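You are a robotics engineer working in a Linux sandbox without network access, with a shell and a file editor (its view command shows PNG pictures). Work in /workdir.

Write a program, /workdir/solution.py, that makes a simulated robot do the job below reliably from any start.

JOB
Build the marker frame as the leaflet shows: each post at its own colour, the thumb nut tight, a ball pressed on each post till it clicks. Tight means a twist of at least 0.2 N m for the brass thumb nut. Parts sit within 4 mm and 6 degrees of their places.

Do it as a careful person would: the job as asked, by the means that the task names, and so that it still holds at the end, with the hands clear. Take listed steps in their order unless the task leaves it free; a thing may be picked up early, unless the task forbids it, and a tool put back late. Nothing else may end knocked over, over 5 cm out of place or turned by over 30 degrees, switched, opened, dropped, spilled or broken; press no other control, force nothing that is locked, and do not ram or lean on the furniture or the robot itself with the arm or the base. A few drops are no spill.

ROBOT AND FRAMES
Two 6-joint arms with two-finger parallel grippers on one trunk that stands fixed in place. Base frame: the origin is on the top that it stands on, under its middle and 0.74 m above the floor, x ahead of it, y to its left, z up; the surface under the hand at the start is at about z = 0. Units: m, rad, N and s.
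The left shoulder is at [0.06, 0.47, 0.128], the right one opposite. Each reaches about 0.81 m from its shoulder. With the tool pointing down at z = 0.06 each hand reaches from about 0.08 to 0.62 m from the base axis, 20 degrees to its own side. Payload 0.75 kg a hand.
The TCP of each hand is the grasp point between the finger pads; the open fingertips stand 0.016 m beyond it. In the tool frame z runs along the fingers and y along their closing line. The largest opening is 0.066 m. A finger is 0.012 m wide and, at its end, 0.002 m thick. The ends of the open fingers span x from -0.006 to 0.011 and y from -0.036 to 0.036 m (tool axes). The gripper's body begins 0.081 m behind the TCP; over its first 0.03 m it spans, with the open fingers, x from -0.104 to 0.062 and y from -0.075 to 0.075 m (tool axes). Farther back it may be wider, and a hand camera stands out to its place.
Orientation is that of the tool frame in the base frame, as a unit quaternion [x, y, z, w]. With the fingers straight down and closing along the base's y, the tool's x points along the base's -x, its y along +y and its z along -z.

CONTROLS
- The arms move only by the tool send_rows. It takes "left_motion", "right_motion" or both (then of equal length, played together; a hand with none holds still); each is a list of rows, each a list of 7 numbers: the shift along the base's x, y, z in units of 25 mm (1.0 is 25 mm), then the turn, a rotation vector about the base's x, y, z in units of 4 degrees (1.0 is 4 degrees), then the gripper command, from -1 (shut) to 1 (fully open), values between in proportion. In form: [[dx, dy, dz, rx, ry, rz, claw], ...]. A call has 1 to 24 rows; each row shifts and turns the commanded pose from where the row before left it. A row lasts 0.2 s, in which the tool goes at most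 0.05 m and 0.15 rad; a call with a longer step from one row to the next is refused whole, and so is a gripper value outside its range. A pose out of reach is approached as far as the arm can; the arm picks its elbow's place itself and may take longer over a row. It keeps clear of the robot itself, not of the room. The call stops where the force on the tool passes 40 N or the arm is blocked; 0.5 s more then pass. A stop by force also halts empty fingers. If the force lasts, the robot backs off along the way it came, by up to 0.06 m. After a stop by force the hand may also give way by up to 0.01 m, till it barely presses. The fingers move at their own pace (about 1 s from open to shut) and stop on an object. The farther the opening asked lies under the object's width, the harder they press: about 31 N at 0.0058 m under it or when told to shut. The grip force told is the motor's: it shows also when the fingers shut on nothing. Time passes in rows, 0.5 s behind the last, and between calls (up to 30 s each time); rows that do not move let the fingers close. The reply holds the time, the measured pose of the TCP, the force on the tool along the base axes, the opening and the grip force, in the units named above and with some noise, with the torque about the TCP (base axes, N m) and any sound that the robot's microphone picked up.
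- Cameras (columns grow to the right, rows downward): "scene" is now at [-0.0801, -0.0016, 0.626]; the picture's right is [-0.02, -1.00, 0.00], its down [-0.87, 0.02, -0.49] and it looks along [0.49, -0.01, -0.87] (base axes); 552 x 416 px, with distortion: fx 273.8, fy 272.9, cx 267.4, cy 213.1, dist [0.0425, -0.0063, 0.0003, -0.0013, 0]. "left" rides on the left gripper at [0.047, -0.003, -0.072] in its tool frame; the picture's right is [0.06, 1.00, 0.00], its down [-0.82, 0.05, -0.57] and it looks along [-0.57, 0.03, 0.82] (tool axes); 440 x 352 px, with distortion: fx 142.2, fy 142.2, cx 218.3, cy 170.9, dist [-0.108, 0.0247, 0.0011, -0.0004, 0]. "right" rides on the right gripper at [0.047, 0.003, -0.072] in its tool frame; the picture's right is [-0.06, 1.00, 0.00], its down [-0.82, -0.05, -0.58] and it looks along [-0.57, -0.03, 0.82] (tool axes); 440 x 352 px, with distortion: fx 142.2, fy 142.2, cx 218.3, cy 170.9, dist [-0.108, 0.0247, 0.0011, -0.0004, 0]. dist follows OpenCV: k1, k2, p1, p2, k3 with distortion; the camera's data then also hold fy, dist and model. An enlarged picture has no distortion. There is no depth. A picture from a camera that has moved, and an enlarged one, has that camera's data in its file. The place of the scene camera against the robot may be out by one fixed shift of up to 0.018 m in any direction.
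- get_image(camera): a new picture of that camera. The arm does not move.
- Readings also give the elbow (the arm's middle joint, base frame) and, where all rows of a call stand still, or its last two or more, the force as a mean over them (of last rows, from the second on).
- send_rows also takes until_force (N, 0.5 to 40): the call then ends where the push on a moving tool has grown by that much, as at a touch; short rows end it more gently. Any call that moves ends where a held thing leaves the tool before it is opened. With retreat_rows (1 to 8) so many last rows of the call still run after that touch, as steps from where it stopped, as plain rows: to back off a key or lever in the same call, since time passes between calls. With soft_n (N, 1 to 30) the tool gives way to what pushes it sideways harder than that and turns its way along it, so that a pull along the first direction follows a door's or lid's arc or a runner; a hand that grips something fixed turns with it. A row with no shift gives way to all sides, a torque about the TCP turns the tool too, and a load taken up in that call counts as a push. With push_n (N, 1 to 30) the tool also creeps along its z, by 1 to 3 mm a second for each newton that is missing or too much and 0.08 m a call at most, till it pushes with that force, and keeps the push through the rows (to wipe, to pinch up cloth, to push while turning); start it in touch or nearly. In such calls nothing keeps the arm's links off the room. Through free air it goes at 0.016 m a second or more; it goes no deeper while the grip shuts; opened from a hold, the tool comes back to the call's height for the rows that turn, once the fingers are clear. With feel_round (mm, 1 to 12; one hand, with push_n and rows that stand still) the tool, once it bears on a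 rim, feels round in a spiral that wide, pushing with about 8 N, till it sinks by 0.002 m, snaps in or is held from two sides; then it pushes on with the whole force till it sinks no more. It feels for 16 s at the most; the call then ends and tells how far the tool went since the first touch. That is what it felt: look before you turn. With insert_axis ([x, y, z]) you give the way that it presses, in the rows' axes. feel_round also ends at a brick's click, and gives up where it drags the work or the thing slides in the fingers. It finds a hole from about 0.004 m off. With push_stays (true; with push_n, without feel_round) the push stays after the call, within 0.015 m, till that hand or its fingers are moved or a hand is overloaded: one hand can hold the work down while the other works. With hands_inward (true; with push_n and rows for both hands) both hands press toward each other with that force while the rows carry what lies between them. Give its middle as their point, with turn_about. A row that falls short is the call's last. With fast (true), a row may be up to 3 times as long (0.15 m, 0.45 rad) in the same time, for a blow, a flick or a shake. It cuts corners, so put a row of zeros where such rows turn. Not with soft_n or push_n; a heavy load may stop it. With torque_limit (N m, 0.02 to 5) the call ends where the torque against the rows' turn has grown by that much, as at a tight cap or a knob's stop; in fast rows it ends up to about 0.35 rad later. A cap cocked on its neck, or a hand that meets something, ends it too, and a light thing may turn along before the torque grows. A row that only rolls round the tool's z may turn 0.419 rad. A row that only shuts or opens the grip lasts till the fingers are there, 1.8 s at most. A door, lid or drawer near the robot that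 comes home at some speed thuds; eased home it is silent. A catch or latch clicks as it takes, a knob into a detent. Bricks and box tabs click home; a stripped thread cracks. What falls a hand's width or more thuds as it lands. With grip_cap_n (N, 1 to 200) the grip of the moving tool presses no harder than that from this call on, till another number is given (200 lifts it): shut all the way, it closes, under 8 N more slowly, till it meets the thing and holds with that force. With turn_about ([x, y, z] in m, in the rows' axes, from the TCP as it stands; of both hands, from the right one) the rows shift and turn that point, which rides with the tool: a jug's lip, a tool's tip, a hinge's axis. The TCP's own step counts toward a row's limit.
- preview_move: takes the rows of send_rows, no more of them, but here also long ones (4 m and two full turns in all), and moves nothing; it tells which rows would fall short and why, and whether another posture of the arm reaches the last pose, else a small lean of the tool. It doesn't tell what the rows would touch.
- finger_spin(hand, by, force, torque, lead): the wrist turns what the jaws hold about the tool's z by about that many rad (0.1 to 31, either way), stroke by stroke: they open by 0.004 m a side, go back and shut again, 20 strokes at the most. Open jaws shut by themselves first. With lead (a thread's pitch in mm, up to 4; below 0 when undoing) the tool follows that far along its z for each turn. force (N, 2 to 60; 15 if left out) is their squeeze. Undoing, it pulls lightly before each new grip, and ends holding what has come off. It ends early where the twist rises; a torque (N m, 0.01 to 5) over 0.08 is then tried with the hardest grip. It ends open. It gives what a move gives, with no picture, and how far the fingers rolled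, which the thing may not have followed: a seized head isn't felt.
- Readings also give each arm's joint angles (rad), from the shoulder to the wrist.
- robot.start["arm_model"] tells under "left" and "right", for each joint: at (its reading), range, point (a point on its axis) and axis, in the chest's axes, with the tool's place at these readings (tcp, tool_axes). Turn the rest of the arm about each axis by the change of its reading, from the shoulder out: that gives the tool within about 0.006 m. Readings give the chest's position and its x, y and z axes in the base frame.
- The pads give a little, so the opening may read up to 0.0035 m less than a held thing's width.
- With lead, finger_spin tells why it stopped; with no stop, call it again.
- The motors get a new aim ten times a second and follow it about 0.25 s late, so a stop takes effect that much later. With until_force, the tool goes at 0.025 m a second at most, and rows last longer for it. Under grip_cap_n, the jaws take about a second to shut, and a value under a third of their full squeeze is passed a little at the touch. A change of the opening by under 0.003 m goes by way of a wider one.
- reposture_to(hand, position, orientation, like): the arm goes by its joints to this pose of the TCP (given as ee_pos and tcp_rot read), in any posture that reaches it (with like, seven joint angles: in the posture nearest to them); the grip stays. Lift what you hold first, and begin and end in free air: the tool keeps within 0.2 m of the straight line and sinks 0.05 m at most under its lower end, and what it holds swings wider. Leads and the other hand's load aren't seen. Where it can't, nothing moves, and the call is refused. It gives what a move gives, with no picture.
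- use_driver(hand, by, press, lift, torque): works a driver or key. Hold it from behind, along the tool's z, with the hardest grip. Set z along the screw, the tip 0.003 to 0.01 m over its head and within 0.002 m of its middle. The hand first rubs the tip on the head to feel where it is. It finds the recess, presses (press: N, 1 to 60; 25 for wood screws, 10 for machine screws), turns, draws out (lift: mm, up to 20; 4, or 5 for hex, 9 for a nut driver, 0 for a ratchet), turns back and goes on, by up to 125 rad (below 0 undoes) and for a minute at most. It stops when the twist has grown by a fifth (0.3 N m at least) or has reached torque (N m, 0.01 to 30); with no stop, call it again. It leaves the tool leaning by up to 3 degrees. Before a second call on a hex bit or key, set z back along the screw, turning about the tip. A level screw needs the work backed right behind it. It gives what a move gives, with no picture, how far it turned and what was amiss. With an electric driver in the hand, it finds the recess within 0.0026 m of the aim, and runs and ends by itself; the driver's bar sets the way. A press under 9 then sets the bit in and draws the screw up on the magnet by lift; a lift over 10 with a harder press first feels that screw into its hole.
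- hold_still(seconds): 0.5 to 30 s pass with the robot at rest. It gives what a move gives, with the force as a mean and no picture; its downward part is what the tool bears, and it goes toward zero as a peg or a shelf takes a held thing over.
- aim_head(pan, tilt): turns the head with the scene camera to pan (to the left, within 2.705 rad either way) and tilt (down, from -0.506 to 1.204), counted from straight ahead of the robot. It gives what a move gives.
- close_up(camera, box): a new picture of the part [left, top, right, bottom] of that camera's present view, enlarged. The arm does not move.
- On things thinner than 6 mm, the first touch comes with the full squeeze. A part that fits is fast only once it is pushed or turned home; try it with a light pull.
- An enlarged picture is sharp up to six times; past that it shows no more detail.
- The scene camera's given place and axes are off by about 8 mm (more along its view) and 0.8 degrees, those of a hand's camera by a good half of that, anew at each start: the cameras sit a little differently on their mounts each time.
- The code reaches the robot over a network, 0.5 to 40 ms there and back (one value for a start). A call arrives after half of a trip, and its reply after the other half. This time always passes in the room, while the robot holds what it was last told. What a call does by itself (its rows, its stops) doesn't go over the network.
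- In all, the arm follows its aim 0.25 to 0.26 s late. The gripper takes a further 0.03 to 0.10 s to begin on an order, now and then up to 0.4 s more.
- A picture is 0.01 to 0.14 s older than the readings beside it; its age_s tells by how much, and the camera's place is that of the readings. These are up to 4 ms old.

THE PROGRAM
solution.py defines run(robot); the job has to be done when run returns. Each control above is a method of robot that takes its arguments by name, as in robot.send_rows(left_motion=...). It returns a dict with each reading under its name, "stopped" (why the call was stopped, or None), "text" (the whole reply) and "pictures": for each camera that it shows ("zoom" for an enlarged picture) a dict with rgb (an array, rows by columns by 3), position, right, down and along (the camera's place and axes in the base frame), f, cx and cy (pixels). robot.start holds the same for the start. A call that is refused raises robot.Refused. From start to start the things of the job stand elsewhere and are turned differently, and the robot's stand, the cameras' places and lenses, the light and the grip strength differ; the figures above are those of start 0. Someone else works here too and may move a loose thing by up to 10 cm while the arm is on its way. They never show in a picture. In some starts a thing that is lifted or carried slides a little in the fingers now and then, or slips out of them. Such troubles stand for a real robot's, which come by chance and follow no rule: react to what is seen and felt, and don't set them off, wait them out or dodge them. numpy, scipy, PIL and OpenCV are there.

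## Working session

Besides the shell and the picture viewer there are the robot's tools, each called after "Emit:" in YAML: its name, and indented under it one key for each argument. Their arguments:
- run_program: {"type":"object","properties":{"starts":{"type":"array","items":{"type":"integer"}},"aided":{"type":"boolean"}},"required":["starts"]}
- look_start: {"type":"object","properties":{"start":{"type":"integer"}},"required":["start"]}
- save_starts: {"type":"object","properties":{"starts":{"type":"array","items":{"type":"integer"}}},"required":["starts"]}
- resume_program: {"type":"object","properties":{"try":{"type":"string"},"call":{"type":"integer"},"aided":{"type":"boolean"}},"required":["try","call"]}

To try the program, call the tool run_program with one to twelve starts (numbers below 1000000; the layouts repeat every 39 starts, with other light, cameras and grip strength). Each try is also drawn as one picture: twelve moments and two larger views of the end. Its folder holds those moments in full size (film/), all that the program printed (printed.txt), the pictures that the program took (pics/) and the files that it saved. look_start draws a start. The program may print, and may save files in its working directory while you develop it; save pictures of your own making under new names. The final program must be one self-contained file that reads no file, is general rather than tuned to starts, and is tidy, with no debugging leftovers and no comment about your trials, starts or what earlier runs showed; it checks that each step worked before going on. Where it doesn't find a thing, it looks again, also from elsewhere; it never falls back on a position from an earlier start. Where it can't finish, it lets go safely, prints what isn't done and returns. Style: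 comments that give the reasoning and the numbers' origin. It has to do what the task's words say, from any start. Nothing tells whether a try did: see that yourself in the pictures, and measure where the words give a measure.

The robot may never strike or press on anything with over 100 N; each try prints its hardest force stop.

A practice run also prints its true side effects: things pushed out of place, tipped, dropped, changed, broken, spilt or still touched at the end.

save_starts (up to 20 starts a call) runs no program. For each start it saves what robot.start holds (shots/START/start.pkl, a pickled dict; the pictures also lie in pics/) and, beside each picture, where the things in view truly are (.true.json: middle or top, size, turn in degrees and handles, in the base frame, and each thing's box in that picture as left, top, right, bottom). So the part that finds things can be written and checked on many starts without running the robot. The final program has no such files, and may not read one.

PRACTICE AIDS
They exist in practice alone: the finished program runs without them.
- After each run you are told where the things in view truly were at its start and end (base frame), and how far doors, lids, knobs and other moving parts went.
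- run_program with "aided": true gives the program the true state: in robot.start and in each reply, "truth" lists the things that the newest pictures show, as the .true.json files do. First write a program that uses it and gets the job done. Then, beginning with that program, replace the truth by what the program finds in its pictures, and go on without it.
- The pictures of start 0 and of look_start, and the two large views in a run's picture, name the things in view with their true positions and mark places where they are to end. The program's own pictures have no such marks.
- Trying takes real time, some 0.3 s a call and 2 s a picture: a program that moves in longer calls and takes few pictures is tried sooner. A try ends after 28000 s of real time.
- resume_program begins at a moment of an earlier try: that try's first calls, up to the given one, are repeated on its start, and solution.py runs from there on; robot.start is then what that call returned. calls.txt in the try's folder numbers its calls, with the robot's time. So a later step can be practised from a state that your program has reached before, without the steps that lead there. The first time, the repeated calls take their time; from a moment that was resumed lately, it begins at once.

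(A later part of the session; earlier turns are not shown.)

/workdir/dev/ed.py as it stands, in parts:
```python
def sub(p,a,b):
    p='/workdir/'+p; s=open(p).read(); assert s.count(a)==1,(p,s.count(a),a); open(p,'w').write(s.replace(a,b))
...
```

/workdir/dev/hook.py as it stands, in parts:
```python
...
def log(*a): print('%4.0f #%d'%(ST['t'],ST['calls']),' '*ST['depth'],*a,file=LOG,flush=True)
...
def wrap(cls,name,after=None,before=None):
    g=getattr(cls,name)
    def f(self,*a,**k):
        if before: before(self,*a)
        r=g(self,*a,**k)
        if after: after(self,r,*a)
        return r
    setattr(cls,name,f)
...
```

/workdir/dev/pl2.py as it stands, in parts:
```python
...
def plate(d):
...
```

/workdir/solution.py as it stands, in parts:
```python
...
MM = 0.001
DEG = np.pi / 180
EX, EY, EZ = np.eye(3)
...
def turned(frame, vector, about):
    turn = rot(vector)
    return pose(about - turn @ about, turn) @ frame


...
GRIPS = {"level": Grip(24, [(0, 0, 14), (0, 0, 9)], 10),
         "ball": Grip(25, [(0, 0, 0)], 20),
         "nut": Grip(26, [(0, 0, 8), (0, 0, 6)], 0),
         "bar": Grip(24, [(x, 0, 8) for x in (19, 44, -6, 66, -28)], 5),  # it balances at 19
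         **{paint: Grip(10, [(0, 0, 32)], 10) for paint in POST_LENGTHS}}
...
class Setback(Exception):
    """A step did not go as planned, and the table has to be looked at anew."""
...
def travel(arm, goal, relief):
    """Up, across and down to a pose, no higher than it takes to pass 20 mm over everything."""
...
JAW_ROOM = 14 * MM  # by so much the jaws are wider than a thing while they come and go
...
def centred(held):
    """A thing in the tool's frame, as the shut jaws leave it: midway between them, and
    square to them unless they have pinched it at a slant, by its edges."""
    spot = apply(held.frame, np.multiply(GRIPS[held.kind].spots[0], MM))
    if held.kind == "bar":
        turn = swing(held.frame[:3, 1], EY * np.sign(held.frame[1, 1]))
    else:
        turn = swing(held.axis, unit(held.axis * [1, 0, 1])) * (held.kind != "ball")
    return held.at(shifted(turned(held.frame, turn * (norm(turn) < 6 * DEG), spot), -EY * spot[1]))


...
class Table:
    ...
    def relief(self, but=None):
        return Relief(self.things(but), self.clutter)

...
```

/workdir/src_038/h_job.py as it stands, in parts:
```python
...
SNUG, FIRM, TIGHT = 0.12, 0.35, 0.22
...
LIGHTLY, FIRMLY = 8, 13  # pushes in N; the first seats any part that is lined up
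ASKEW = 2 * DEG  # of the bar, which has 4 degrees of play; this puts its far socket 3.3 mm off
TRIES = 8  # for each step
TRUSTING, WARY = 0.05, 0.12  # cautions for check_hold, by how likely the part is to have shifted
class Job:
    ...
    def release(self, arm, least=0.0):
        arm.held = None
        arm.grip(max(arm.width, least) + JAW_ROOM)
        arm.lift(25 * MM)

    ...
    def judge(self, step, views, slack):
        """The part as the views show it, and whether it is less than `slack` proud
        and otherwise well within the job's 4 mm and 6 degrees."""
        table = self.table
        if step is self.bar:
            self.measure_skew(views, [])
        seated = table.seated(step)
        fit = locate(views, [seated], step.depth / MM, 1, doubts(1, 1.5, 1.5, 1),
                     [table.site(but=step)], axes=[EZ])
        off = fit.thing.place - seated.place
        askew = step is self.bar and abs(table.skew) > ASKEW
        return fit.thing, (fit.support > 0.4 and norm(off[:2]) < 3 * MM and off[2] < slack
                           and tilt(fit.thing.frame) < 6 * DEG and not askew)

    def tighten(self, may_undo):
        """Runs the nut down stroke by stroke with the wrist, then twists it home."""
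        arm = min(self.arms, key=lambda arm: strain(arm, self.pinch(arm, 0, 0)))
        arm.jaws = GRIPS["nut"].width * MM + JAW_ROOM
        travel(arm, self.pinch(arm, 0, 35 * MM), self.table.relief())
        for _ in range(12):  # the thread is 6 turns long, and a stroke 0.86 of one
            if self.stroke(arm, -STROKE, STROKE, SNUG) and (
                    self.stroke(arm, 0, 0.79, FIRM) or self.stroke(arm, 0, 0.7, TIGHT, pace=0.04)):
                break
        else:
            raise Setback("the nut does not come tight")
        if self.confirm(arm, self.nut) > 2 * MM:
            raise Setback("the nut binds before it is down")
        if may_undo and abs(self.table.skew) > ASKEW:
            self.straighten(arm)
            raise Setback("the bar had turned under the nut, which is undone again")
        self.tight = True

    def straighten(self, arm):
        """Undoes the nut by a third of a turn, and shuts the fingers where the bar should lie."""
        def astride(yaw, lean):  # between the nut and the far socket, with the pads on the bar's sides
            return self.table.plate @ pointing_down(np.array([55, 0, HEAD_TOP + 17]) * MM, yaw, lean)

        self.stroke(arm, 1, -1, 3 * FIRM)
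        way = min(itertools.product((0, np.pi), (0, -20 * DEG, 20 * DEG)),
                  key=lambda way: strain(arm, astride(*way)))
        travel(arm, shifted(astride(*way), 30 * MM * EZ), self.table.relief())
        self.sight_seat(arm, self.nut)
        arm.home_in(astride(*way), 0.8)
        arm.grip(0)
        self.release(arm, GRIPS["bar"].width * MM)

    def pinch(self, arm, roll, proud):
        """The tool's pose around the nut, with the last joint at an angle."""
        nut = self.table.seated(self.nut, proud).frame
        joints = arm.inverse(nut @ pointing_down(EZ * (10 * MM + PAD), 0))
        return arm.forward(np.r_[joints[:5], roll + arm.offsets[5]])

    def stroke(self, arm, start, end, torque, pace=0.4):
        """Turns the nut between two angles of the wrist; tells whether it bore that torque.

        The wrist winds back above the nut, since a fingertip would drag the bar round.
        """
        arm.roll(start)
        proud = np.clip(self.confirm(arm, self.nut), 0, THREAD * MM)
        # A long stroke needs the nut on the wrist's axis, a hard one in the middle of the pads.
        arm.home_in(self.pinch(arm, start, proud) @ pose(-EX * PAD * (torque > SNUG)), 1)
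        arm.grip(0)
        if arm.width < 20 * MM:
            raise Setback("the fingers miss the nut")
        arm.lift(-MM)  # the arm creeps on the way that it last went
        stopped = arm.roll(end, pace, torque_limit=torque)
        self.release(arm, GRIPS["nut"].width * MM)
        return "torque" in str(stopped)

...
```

```bash
cd /workdir; cp -r src src_039; cp solution.py dev/solution_039.py; cat > dev/e50.py <<'EOF'
from ed import *
sub(H,'''ASKEW = 2 * DEG  # of the bar, which has 4 degrees of play; this puts its far socket 3.3 mm off
''','''# The bar has 1 mm and 4 degrees of play. Turned by this much, its far socket is 2 to 3 mm off.
ASKEW = 1.2 * DEG
''')
sub(H,'''        askew = step is self.bar and abs(table.skew) > ASKEW
''','')
sub(H,'''< 6 * DEG and not askew)''','''< 6 * DEG)''')
sub(H,'''        arm.jaws = GRIPS["nut"].width * MM + JAW_ROOM
        travel(arm, self.pinch(arm, 0, 35 * MM), self.table.relief())
''','''        arm.jaws = GRIPS["nut"].width * MM + JAW_ROOM
        if abs(self.table.skew) > ASKEW:
            self.straighten(arm)
        travel(arm, self.pinch(arm, 0, 35 * MM), self.table.relief())
''')
sub(H,'''            self.straighten(arm)
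            raise Setback("the bar had turned under the nut, which is undone again")
''','''            self.stroke(arm, 1, -1, 3 * FIRM)  # a third of a turn back frees the bar
            raise Setback("the bar lies askew under the nut, which is loosened again")
''')
sub(H,'''"""Undoes the nut by a third of a turn, and shuts the fingers where the bar should lie."""''','''"""Turns the loose bar straight, by shutting the fingers where it should lie."""''')
sub(H,'''        self.stroke(arm, 1, -1, 3 * FIRM)
        way = min''','''        way = min''')
sub(H,'''        self.release(arm, GRIPS["bar"].width * MM)
''','''        self.release(arm, GRIPS["nut"].width * MM)
''')
EOF
cd dev; python3 e50.py; cd ..
cat > dev/faults3.py <<'EOF'
_over=Job.over_seat
def _skewed(self,arm,step,height):
    t=_over(self,arm,step,height)
    if step is not self.bar: return t
    if 'sk' not in ST:
        ST['sk']=[-3,-1.7,1.7,3][int(abs(self.table.plate[0,3])*1e6)%4]; log('INJECT skew',ST['sk'])
    return turned(t,EZ*ST['sk']*DEG,self.table.plate[:3,3])
Job.over_seat=_skewed
wrap(Job,'straighten',lambda j,r,a:log('straightened',a.side,a.joints),lambda j,a:log('straighten from %.1f'%(j.table.skew/DEG)))
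EOF
dev/mk.sh dev/hook.py dev/faults3.py dev/tail_run.py; sed -n '/    def tighten/,/    def pinch/p' src/h_job.py
```

```text
    def tighten(self, may_undo):
        """Runs the nut down stroke by stroke with the wrist, then twists it home."""
        arm = min(self.arms, key=lambda arm: strain(arm, self.pinch(arm, 0, 0)))
        arm.jaws = GRIPS["nut"].width * MM + JAW_ROOM
        if abs(self.table.skew) > ASKEW:
            self.straighten(arm)
        travel(arm, self.pinch(arm, 0, 35 * MM), self.table.relief())
        for _ in range(12):  # the thread is 6 turns long, and a stroke 0.86 of one
            if self.stroke(arm, -STROKE, STROKE, SNUG) and (
                    self.stroke(arm, 0, 0.79, FIRM) or self.stroke(arm, 0, 0.7, TIGHT, pace=0.04)):
                break
        else:
            raise Setback("the nut does not come tight")
        if self.confirm(arm, self.nut) > 2 * MM:
            raise Setback("the nut binds before it is down")
        if may_undo and abs(self.table.skew) > ASKEW:
            self.stroke(arm, 1, -1, 3 * FIRM)  # a third of a turn back frees the bar
            raise Setback("the bar lies askew under the nut, which is loosened again")
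        self.tight = True

    def straighten(self, arm):
        """Turns the loose bar straight, by shutting the fingers where it should lie."""
        def astride(yaw, lean):  # between the nut and the far socket, with the pads on the bar's sides
            return self.table.plate @ pointing_down(np.array([55, 0, HEAD_TOP + 17]) * MM, yaw, lean)

        way = min(itertools.product((0, np.pi), (0, -20 * DEG, 20 * DEG)),
                  key=lambda way: strain(arm, astride(*way)))
        travel(arm, shifted(astride(*way), 30 * MM * EZ), self.table.relief())
        self.sight_seat(arm, self.nut)
        arm.home_in(astride(*way), 0.8)
        arm.grip(0)
        self.release(arm, GRIPS["nut"].width * MM)

    def pinch(self, arm, roll, proud):
```

Emit:
run_program:
  starts: [172,173,178,180,181,182,184,185]

```text
start 172: the program ran to its end; ended at 1225 s after 1093 calls; force stops 0; side effects: none; picture: runs/040_start172/film.png
truly, at the start (base frame, m): marker plate middle [0.171, 0.108, 0.055], turned -110.0 degrees; bubble level middle [0.367, 0.218, 0.009], turned 167.0 degrees; cross bar middle [0.374, -0.148, 0.025], turned 103.0 degrees; medium blue post middle [0.3, 0.383, 0.04], turned -74.0 degrees; short yellow post middle [0.287, 0.426, 0.03], turned -74.0 degrees; long red post middle [0.399, 0.365, 0.05], turned -74.0 degrees; medium blue post middle [0.386, 0.408, 0.04], turned -74.0 degrees; short yellow post middle [0.312, 0.34, 0.03], turned -74.0 degrees; long red post middle [0.374, 0.451, 0.05], turned -74.0 degrees; brass thumb nut middle [0.274, -0.316, 0.007], turned 170.0 degrees; marker ball middle [0.11, -0.092, 0.015], turned -50.0 degrees; marker ball middle [0.176, -0.042, 0.015], turned -90.0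 degrees; marker ball middle [0.118, -0.177, 0.015], turned 174.0 degrees; marker ball middle [0.302, -0.081, 0.025], turned -90.0 degrees; marker ball middle [0.322, -0.131, 0.025], turned 108.0 degrees; marker ball middle [0.324, -0.191, 0.025], turned 46.0 degrees
truly, at the end (base frame, m): marker plate middle [0.171, 0.108, 0.055], turned -110.0 degrees; bubble level middle [0.15, 0.05, 0.023], turned -109.0 degrees; cross bar middle [0.165, 0.091, 0.099], turned -109.0 degrees; medium blue post middle [0.216, 0.092, 0.05], turned -63.0 degrees; short yellow post middle [0.19, 0.163, 0.122], turned -123.0 degrees; long red post middle [0.14, 0.019, 0.142], turned -138.0 degrees; medium blue post middle [0.151, 0.195, 0.05], turned -79.0 degrees; short yellow post middle [0.1, 0.054, 0.04], turned -122.0 degrees; long red post middle [0.241, 0.163, 0.06], turned -78.0 degrees; brass thumb nut middle [0.171, 0.108, 0.103], turned -12.0 degrees; marker ball middle [0.1, 0.054, 0.074], turned -39.0 degrees; marker ball middle [0.216, 0.092, 0.094], turned -64.0 degrees; marker ball middle [0.151, 0.195, 0.094], turned -41.0 degrees; marker ball middle [0.241, 0.163, 0.114], turned -79.0 degrees; marker ball middle [0.14, 0.019, 0.196], turned 134.0 degrees; marker ball middle [0.19, 0.163, 0.156], turned -167.0 degrees
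The marker frame is built.

start 173: the program ran to its end; ended at 1149 s after 1080 calls; force stops 0; side effects: none; picture: runs/040_start173/film.png
truly, at the start (base frame, m): marker plate middle [0.335, 0.125, 0.055], turned -127.0 degrees; bubble level middle [0.163, 0.19, 0.009], turned -25.0 degrees; cross bar middle [0.253, -0.3, 0.015], turned -22.0 degrees; medium blue post middle [0.284, 0.385, 0.04], turned -84.0 degrees; short yellow post middle [0.279, 0.429, 0.03], turned -84.0 degrees; long red post middle [0.378, 0.35, 0.05], turned -84.0 degrees; medium blue post middle [0.374, 0.394, 0.04], turned -84.0 degrees; short yellow post middle [0.289, 0.34, 0.03], turned -84.0 degrees; long red post middle [0.369, 0.439, 0.05], turned -84.0 degrees; brass thumb nut middle [0.259, -0.18, 0.017], turned -85.0 degrees; marker ball middle [0.049, 0.068, 0.015], turned 129.0 degrees; marker ball middle [0.131, -0.036, 0.015], turned -132.0 degrees; marker ball middle [0.27, -0.138, 0.025], turned -90.0 degrees; marker ball middle [0.167, 0.044, 0.015], turned 35.0 degrees; marker ball middle [0.339, -0.071, 0.025], turned 103.0 degrees; marker ball middle [0.32, -0.138, 0.025], turned -90.0 degrees
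truly, at the end (base frame, m): marker plate middle [0.335, 0.125, 0.055], turned -127.0 degrees; bubble level middle [0.297, 0.075, 0.023], turned 43.0 degrees; cross bar middle [0.324, 0.11, 0.099], turned -126.0 degrees; medium blue post middle [0.373, 0.096, 0.05], turned -74.0 degrees; short yellow post middle [0.369, 0.172, 0.122], turned -119.0 degrees; long red post middle [0.418, 0.156, 0.06], turned -74.0 degrees; medium blue post middle [0.341, 0.214, 0.05], turned -61.0 degrees; short yellow post middle [0.251, 0.094, 0.04], turned -121.0 degrees; long red post middle [0.278, 0.048, 0.142], turned -166.0 degrees; brass thumb nut middle [0.335, 0.125, 0.103], turned -19.0 degrees; marker ball middle [0.341, 0.214, 0.094], turned -177.0 degrees; marker ball middle [0.251, 0.094, 0.074], turned -123.0 degrees; marker ball middle [0.369, 0.172, 0.156], turned -81.0 degrees; marker ball middle [0.373, 0.096, 0.094], turned 55.0 degrees; marker ball middle [0.418, 0.156, 0.114], turned 128.0 degrees; marker ball middle [0.278, 0.048, 0.196], turned -21.0 degrees
Not done: straightening the bar

start 178: the program ran to its end; ended at 1325 s after 1165 calls; force stops 0; side effects: none; picture: runs/040_start178/film.png
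truly, at the start (base frame, m): marker plate middle [0.346, 0.027, 0.055], turned 72.0 degrees; bubble level middle [0.186, 0.339, 0.009], turned -68.0 degrees; cross bar middle [0.402, -0.256, 0.015], turned -105.0 degrees; medium blue post middle [0.282, 0.303, 0.04], turned -113.0 degrees; short yellow post middle [0.3, 0.344, 0.03], turned -113.0 degrees; long red post middle [0.347, 0.226, 0.05], turned -113.0 degrees; medium blue post middle [0.365, 0.267, 0.04], turned -113.0 degrees; short yellow post middle [0.265, 0.262, 0.03], turned -113.0 degrees; long red post middle [0.383, 0.309, 0.05], turned -113.0 degrees; brass thumb nut middle [0.251, -0.347, 0.017], turned -24.0 degrees; marker ball middle [0.264, -0.158, 0.025], turned -19.0 degrees; marker ball middle [0.057, -0.127, 0.015], turned -38.0 degrees; marker ball middle [0.219, -0.272, 0.025], turned -114.0 degrees; marker ball middle [0.139, -0.067, 0.015], turned 11.0 degrees; marker ball middle [0.285, -0.246, 0.025], turned -114.0 degrees; marker ball middle [0.265, -0.292, 0.025], turned -114.0 degrees
truly, at the end (base frame, m): marker plate middle [0.346, 0.027, 0.055], turned 72.0 degrees; bubble level middle [0.365, 0.086, 0.023], turned 50.0 degrees; cross bar middle [0.352, 0.045, 0.099], turned 72.0 degrees; medium blue post middle [0.301, 0.043, 0.05], turned -101.0 degrees; short yellow post middle [0.328, -0.028, 0.122], turned -177.0 degrees; long red post middle [0.277, -0.029, 0.06], turned -100.0 degrees; medium blue post middle [0.368, -0.059, 0.05], turned -175.0 degrees; short yellow post middle [0.415, 0.084, 0.04], turned -147.0 degrees; long red post middle [0.376, 0.117, 0.142], turned -130.0 degrees; brass thumb nut middle [0.346, 0.027, 0.103], turned 162.0 degrees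; marker ball middle [0.277, -0.029, 0.114], turned 38.0 degrees; marker ball middle [0.415, 0.084, 0.074], turned 3.0 degrees; marker ball middle [0.376, 0.117, 0.196], turned -17.0 degrees; marker ball middle [0.301, 0.043, 0.094], turned 22.0 degrees; marker ball middle [0.368, -0.059, 0.094], turned -146.0 degrees; marker ball middle [0.328, -0.028, 0.156], turned -49.0 degrees
The marker frame is built.

start 180: the program ran to its end; ended at 1116 s after 991 calls; force stops 0; side effects: none; picture: runs/040_start180/film.png
truly, at the start (base frame, m): marker plate middle [0.204, 0.24, 0.055], turned -78.0 degrees; bubble level middle [0.256, 0.592, 0.009], turned -103.0 degrees; cross bar middle [0.443, -0.07, 0.015], turned 102.0 degrees; medium blue post middle [0.239, 0.476, 0.04], turned -91.0 degrees; short yellow post middle [0.239, 0.521, 0.03], turned -91.0 degrees; long red post middle [0.328, 0.429, 0.05], turned -91.0 degrees; medium blue post middle [0.329, 0.474, 0.04], turned -91.0 degrees; short yellow post middle [0.238, 0.431, 0.03], turned -91.0 degrees; long red post middle [0.329, 0.519, 0.05], turned -91.0 degrees; brass thumb nut middle [0.099, -0.035, 0.007], turned -56.0 degrees; marker ball middle [0.008, 0.136, 0.015], turned 100.0 degrees; marker ball middle [0.153, 0.023, 0.015], turned -30.0 degrees; marker ball middle [0.162, -0.087, 0.015], turned -54.0 degrees; marker ball middle [0.25, 0.06, 0.025], turned 90.0 degrees; marker ball middle [0.27, 0.0, 0.025], turned -90.0 degrees; marker ball middle [0.299, -0.084, 0.025], turned -52.0 degrees
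truly, at the end (base frame, m): marker plate middle [0.204, 0.24, 0.055], turned -78.0 degrees; bubble level middle [0.217, 0.18, 0.023], turned 136.0 degrees; cross bar middle [0.208, 0.222, 0.099], turned -78.0 degrees; medium blue post middle [0.141, 0.304, 0.05], turned -152.0 degrees; short yellow post middle [0.173, 0.157, 0.04], turned 163.0 degrees; long red post middle [0.224, 0.148, 0.142], turned -152.0 degrees; medium blue post middle [0.251, 0.25, 0.05], turned -153.0 degrees; short yellow post middle [0.192, 0.297, 0.122], turned -137.0 degrees; long red post middle [0.235, 0.324, 0.06], turned 178.0 degrees; brass thumb nut middle [0.204, 0.24, 0.103], turned 69.0 degrees; marker ball middle [0.192, 0.297, 0.156], turned 114.0 degrees; marker ball middle [0.235, 0.324, 0.114], turned -2.0 degrees; marker ball middle [0.224, 0.148, 0.196], turned -55.0 degrees; marker ball middle [0.173, 0.157, 0.074], turned 86.0 degrees; marker ball middle [0.141, 0.304, 0.094], turned -1.0 degrees; marker ball middle [0.251, 0.25, 0.094], turned -7.0 degrees
Setback: the ball is not where it was seen
The marker frame is built.

start 181: the program ran to its end; ended at 1270 s after 1183 calls; force stops 0; side effects: none; picture: runs/040_start181/film.png
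truly, at the start (base frame, m): marker plate middle [0.347, 0.043, 0.055], turned 17.0 degrees; bubble level middle [0.122, 0.118, 0.009], turned -161.0 degrees; cross bar middle [0.41, -0.252, 0.015], turned -92.0 degrees; medium blue post middle [0.144, 0.266, 0.04], turned -80.0 degrees; short yellow post middle [0.136, 0.31, 0.03], turned -80.0 degrees; long red post middle [0.24, 0.237, 0.05], turned -80.0 degrees; medium blue post middle [0.233, 0.281, 0.04], turned -80.0 degrees; short yellow post middle [0.152, 0.222, 0.03], turned -80.0 degrees; long red post middle [0.225, 0.326, 0.05], turned -80.0 degrees; brass thumb nut middle [0.241, -0.354, 0.017], turned -96.0 degrees; marker ball middle [0.183, -0.014, 0.015], turned 58.0 degrees; marker ball middle [0.246, -0.22, 0.025], turned -100.0 degrees; marker ball middle [0.202, -0.288, 0.015], turned -127.0 degrees; marker ball middle [0.217, -0.081, 0.015], turned 168.0 degrees; marker ball middle [0.295, -0.229, 0.025], turned -100.0 degrees; marker ball middle [0.286, -0.278, 0.025], turned -100.0 degrees
truly, at the end (base frame, m): marker plate middle [0.347, 0.043, 0.055], turned 17.0 degrees; cross bar middle [0.364, 0.049, 0.099], turned 18.0 degrees; medium blue post middle [0.29, -0.025, 0.05], turned 178.0 degrees; short yellow post middle [0.292, 0.025, 0.122], turned 161.0 degrees; long red post middle [0.261, 0.067, 0.06], turned -63.0 degrees; medium blue post middle [0.332, 0.089, 0.05], turned -93.0 degrees; short yellow post middle [0.433, 0.019, 0.04], turned -65.0 degrees; long red post middle [0.437, 0.073, 0.142], turned 28.0 degrees; brass thumb nut middle [0.347, 0.043, 0.103], turned 38.0 degrees; marker ball middle [0.332, 0.089, 0.094], turned 90.0 degrees; marker ball middle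 [0.433, 0.019, 0.074], turned 157.0 degrees; marker ball middle [0.292, 0.025, 0.156], turned -7.0 degrees; marker ball middle [0.261, 0.067, 0.114], turned 169.0 degrees; marker ball middle [0.29, -0.025, 0.094], turned -111.0 degrees; marker ball middle [0.437, 0.073, 0.196], turned 159.0 degrees; flat sieve middle [0.28, -0.57, 0.02], turned -90.0 degrees
The marker frame is built.

start 182: the program ran to its end; ended at 1131 s after 1088 calls; force stops 0; side effects: none; picture: runs/040_start182/film.png
truly, at the start (base frame, m): marker plate middle [0.275, 0.245, 0.055], turned -174.0 degrees; bubble level middle [0.142, 0.37, 0.009], turned 143.0 degrees; cross bar middle [0.429, 0.067, 0.015], turned 82.0 degrees; medium blue post middle [0.273, 0.48, 0.04], turned -55.0 degrees; short yellow post middle [0.247, 0.517, 0.03], turned -55.0 degrees; long red post middle [0.372, 0.495, 0.05], turned -55.0 degrees; medium blue post middle [0.346, 0.532, 0.04], turned -55.0 degrees; short yellow post middle [0.298, 0.443, 0.03], turned -55.0 degrees; long red post middle [0.321, 0.569, 0.05], turned -55.0 degrees; brass thumb nut middle [0.266, -0.188, 0.007], turned -39.0 degrees; marker ball middle [0.047, 0.183, 0.015], turned 160.0 degrees; marker ball middle [0.071, 0.079, 0.015], turned -2.0 degrees; marker ball middle [0.082, 0.019, 0.015], turned -98.0 degrees; marker ball middle [0.267, 0.055, 0.025], turned -89.0 degrees; marker ball middle [0.269, 0.005, 0.025], turned -89.0 degrees; marker ball middle [0.27, -0.045, 0.025], turned -89.0 degrees
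truly, at the end (base frame, m): marker plate middle [0.275, 0.245, 0.055], turned -174.0 degrees; bubble level middle [0.213, 0.238, 0.023], turned 73.0 degrees; cross bar middle [0.256, 0.243, 0.099], turned -173.0 degrees; medium blue post middle [0.344, 0.301, 0.05], turned -80.0 degrees; short yellow post middle [0.332, 0.252, 0.122], turned 131.0 degrees; long red post middle [0.354, 0.205, 0.06], turned -68.0 degrees; medium blue post middle [0.28, 0.197, 0.05], turned -110.0 degrees; short yellow post middle [0.195, 0.285, 0.04], turned -82.0 degrees; long red post middle [0.18, 0.234, 0.142], turned -161.0 degrees; brass thumb nut middle [0.275, 0.245, 0.103], turned 179.0 degrees; marker ball middle [0.18, 0.234, 0.196], turned -115.0 degrees; marker ball middle [0.344, 0.301, 0.094], turned 49.0 degrees; marker ball middle [0.332, 0.252, 0.156], turned 60.0 degrees; marker ball middle [0.28, 0.197, 0.094], turned -82.0 degrees; marker ball middle [0.195, 0.285, 0.074], turned -143.0 degrees; marker ball middle [0.354, 0.205, 0.114], turned -53.0 degrees
Not done: straightening the bar

start 184: the program ran to its end; ended at 1217 s after 1111 calls; force stops 0; side effects: none; picture: runs/040_start184/film.png
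truly, at the start (base frame, m): marker plate middle [0.245, 0.011, 0.055], turned 12.0 degrees; bubble level middle [0.425, -0.079, 0.009], turned -30.0 degrees; cross bar middle [0.419, -0.252, 0.021], turned 139.0 degrees; medium blue post middle [0.11, 0.242, 0.04], turned -67.0 degrees; short yellow post middle [0.092, 0.283, 0.03], turned -67.0 degrees; long red post middle [0.21, 0.235, 0.05], turned -67.0 degrees; medium blue post middle [0.193, 0.276, 0.04], turned -67.0 degrees; short yellow post middle [0.127, 0.2, 0.03], turned -67.0 degrees; long red post middle [0.175, 0.318, 0.05], turned -67.0 degrees; brass thumb nut middle [0.063, -0.329, 0.007], turned 31.0 degrees; marker ball middle [0.089, -0.046, 0.015], turned 160.0 degrees; marker ball middle [0.233, -0.188, 0.025], turned -94.0 degrees; marker ball middle [0.121, -0.218, 0.015], turned -119.0 degrees; marker ball middle [0.287, -0.142, 0.025], turned -94.0 degrees; marker ball middle [0.283, -0.192, 0.025], turned -94.0 degrees; marker ball middle [0.279, -0.242, 0.025], turned -94.0 degrees
truly, at the end (base frame, m): marker plate middle [0.245, 0.011, 0.055], turned 12.0 degrees; bubble level middle [0.306, 0.024, 0.023], turned 116.0 degrees; cross bar middle [0.264, 0.015, 0.099], turned 11.0 degrees; medium blue post middle [0.182, -0.052, 0.05], turned -71.0 degrees; short yellow post middle [0.188, 0.0, 0.122], turned 63.0 degrees; long red post middle [0.162, 0.042, 0.06], turned -86.0 degrees; medium blue post middle [0.235, 0.058, 0.05], turned -89.0 degrees; short yellow post middle [0.329, -0.02, 0.04], turned -71.0 degrees; long red post middle [0.338, 0.03, 0.142], turned 63.0 degrees; brass thumb nut middle [0.245, 0.011, 0.103], turned -4.0 degrees; marker ball middle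 [0.235, 0.058, 0.094], turned 126.0 degrees; marker ball middle [0.329, -0.02, 0.074], turned -69.0 degrees; marker ball middle [0.188, 0.0, 0.156], turned -63.0 degrees; marker ball middle [0.162, 0.042, 0.114], turned -84.0 degrees; marker ball middle [0.182, -0.052, 0.094], turned -97.0 degrees; marker ball middle [0.338, 0.03, 0.196], turned -23.0 degrees
The marker frame is built.

start 185: the program ran to its end; ended at 1255 s after 1106 calls; force stops 0; side effects: none; picture: runs/040_start185/film.png
truly, at the start (base frame, m): marker plate middle [0.322, 0.075, 0.055], turned 175.0 degrees; bubble level middle [0.174, 0.374, 0.009], turned -168.0 degrees; cross bar middle [0.346, -0.179, 0.025], turned -82.0 degrees; medium blue post middle [0.317, 0.279, 0.04], turned -89.0 degrees; short yellow post middle [0.316, 0.324, 0.03], turned -89.0 degrees; long red post middle [0.408, 0.237, 0.05], turned -89.0 degrees; medium blue post middle [0.407, 0.282, 0.04], turned -89.0 degrees; short yellow post middle [0.318, 0.234, 0.03], turned -89.0 degrees; long red post middle [0.406, 0.326, 0.05], turned -89.0 degrees; brass thumb nut middle [0.252, -0.299, 0.017], turned -176.0 degrees; marker ball middle [0.09, 0.013, 0.015], turned -4.0 degrees; marker ball middle [0.175, -0.12, 0.015], turned 172.0 degrees; marker ball middle [0.093, -0.241, 0.015], turned -124.0 degrees; marker ball middle [0.15, -0.036, 0.015], turned 137.0 degrees; marker ball middle [0.286, -0.159, 0.025], turned -82.0 degrees; marker ball middle [0.293, -0.208, 0.025], turned -82.0 degrees
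truly, at the end (base frame, m): marker plate middle [0.322, 0.075, 0.055], turned 175.0 degrees; bubble level middle [0.26, 0.08, 0.023], turned 51.0 degrees; cross bar middle [0.304, 0.076, 0.099], turned 175.0 degrees; medium blue post middle [0.318, 0.027, 0.05], turned -123.0 degrees; short yellow post middle [0.38, 0.07, 0.122], turned -125.0 degrees; long red post middle [0.227, 0.082, 0.142], turned -124.0 degrees; medium blue post middle [0.4, 0.117, 0.05], turned -95.0 degrees; short yellow post middle [0.251, 0.129, 0.04], turned -110.0 degrees; long red post middle [0.393, 0.021, 0.06], turned -109.0 degrees; brass thumb nut middle [0.322, 0.075, 0.103], turned -132.0 degrees; marker ball middle [0.251, 0.129, 0.074], turned 50.0 degrees; marker ball middle [0.4, 0.117, 0.094], turned -163.0 degrees; marker ball middle [0.38, 0.07, 0.156], turned 79.0 degrees; marker ball middle [0.393, 0.021, 0.114], turned 162.0 degrees; marker ball middle [0.318, 0.027, 0.094], turned -72.0 degrees; marker ball middle [0.227, 0.082, 0.196], turned 168.0 degrees
Setback: the ball is not where it was seen
The marker frame is built.
```

```bash
cd /workdir; for f in runs/040_*/log.txt; do echo -n "${f:5:12}: "; grep -h " skew -\?[0-9.]*$\|straighten" $f | sed -E 's/^ *[0-9]+ #[0-9]+ +//; s/^skew //; s/straightened.*/]/; s/straighten from.*/[S/' | tr '\n' ' '; echo; done; grep -c feel_round runs/040_*/log.txt
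```

```text
040_start172: INJECT skew -1.7 -1.6 -1.7 -1.7 -1.7 [S -1.8 ] 0.2 0.3 0.3 0.3 0.3 0.3 0.5 0.5 0.5 0.4 0.2 0.2 0.4 0.6 0.9 0.7 0.6 0.6 0.6 
040_start173: INJECT skew -3 -2.3 -2.4 -2.4 -2.4 [S -2.5 ] 0.8 0.9 0.9 0.9 0.9 0.9 0.9 1.0 1.1 1.0 0.9 0.8 0.8 0.9 1.1 1.3 1.2 1.2 1.2 1.5 PRINT Not done: straightening the bar 
040_start178: INJECT skew -3 -1.9 -1.9 -2.1 -2.2 [S -2.2 ] 0.1 0.2 0.4 0.4 0.4 0.3 0.3 0.3 0.3 0.3 0.4 0.5 0.5 0.5 0.2 -0.0 0.0 0.0 0.1 0.0 0.0 0.0 -0.0 -0.0 -0.0 -0.1 0.2 0.3 
040_start180: INJECT skew 3 0.2 0.1 0.1 0.1 0.1 0.1 0.1 0.1 0.1 0.1 0.1 0.0 0.1 -0.0 0.0 0.0 0.0 -0.0 -0.0 0.0 0.0 0.0 0.1 0.3 
040_start181: INJECT skew -1.7 -1.1 -1.1 -1.2 -1.2 [S -1.4 ] 0.6 0.8 0.9 0.9 0.9 0.9 0.9 0.8 0.8 0.8 0.8 0.9 1.0 0.9 1.1 1.1 1.1 1.1 1.0 1.1 
040_start182: INJECT skew 1.7 0.9 0.8 0.9 0.9 0.9 0.9 0.9 0.9 0.9 0.9 0.9 0.9 0.8 0.9 0.9 0.8 0.7 1.2 1.2 1.2 1.0 0.9 1.2 1.2 PRINT Not done: straightening the bar 
040_start184: INJECT skew -1.7 -1.5 -1.5 -1.7 -1.7 [S -1.5 ] -0.9 -0.7 -0.7 -0.7 -0.6 -0.6 -0.6 -0.7 -0.7 -0.6 -0.5 -0.4 -0.6 -0.9 -0.9 -0.8 -0.7 -0.7 -0.6 
040_start185: INJECT skew 3 2.6 2.6 2.7 2.7 [S 2.6 ] 0.5 0.3 0.2 0.1 0.2 0.2 0.1 0.0 0.0 0.1 0.0 0.0 -0.2 -0.1 0.0 0.2 0.2 0.2 -0.0 -0.2 
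runs/040_start172/log.txt:1
runs/040_start173/log.txt:0
runs/040_start178/log.txt:0
runs/040_start180/log.txt:1
runs/040_start181/log.txt:0
runs/040_start182/log.txt:0
runs/040_start184/log.txt:0
runs/040_start185/log.txt:0
```

```bash
cd /workdir; grep -n "ASKEW" -r src; sed -n '/def undone/,/^    def /p' src/h_job.py; cat dev/mk.sh
```

```text
src/h_job.py:13:ASKEW = 1.2 * DEG
src/h_job.py:402:        if abs(self.table.skew) > ASKEW:
src/h_job.py:413:        if may_undo and abs(self.table.skew) > ASKEW:
src/h_job.py:461:                + ["straightening the bar"] * int(abs(self.table.skew) > ASKEW))
    def undone(self):
        return ([step.name for step in self.remaining()] + ["tightening the nut"] * (not self.tight)
                + ["straightening the bar"] * int(abs(self.table.skew) > ASKEW))

    def advance(self, setbacks):
#!/bin/bash
# usage: mk.sh [tail files]  -> concatenates src into solution.py
cd /workdir
cat src/[a-y]*.py ${@:-src/z_main.py} > solution.py
python3 -c "import ast;ast.parse(open('/workdir/solution.py').read())"
```

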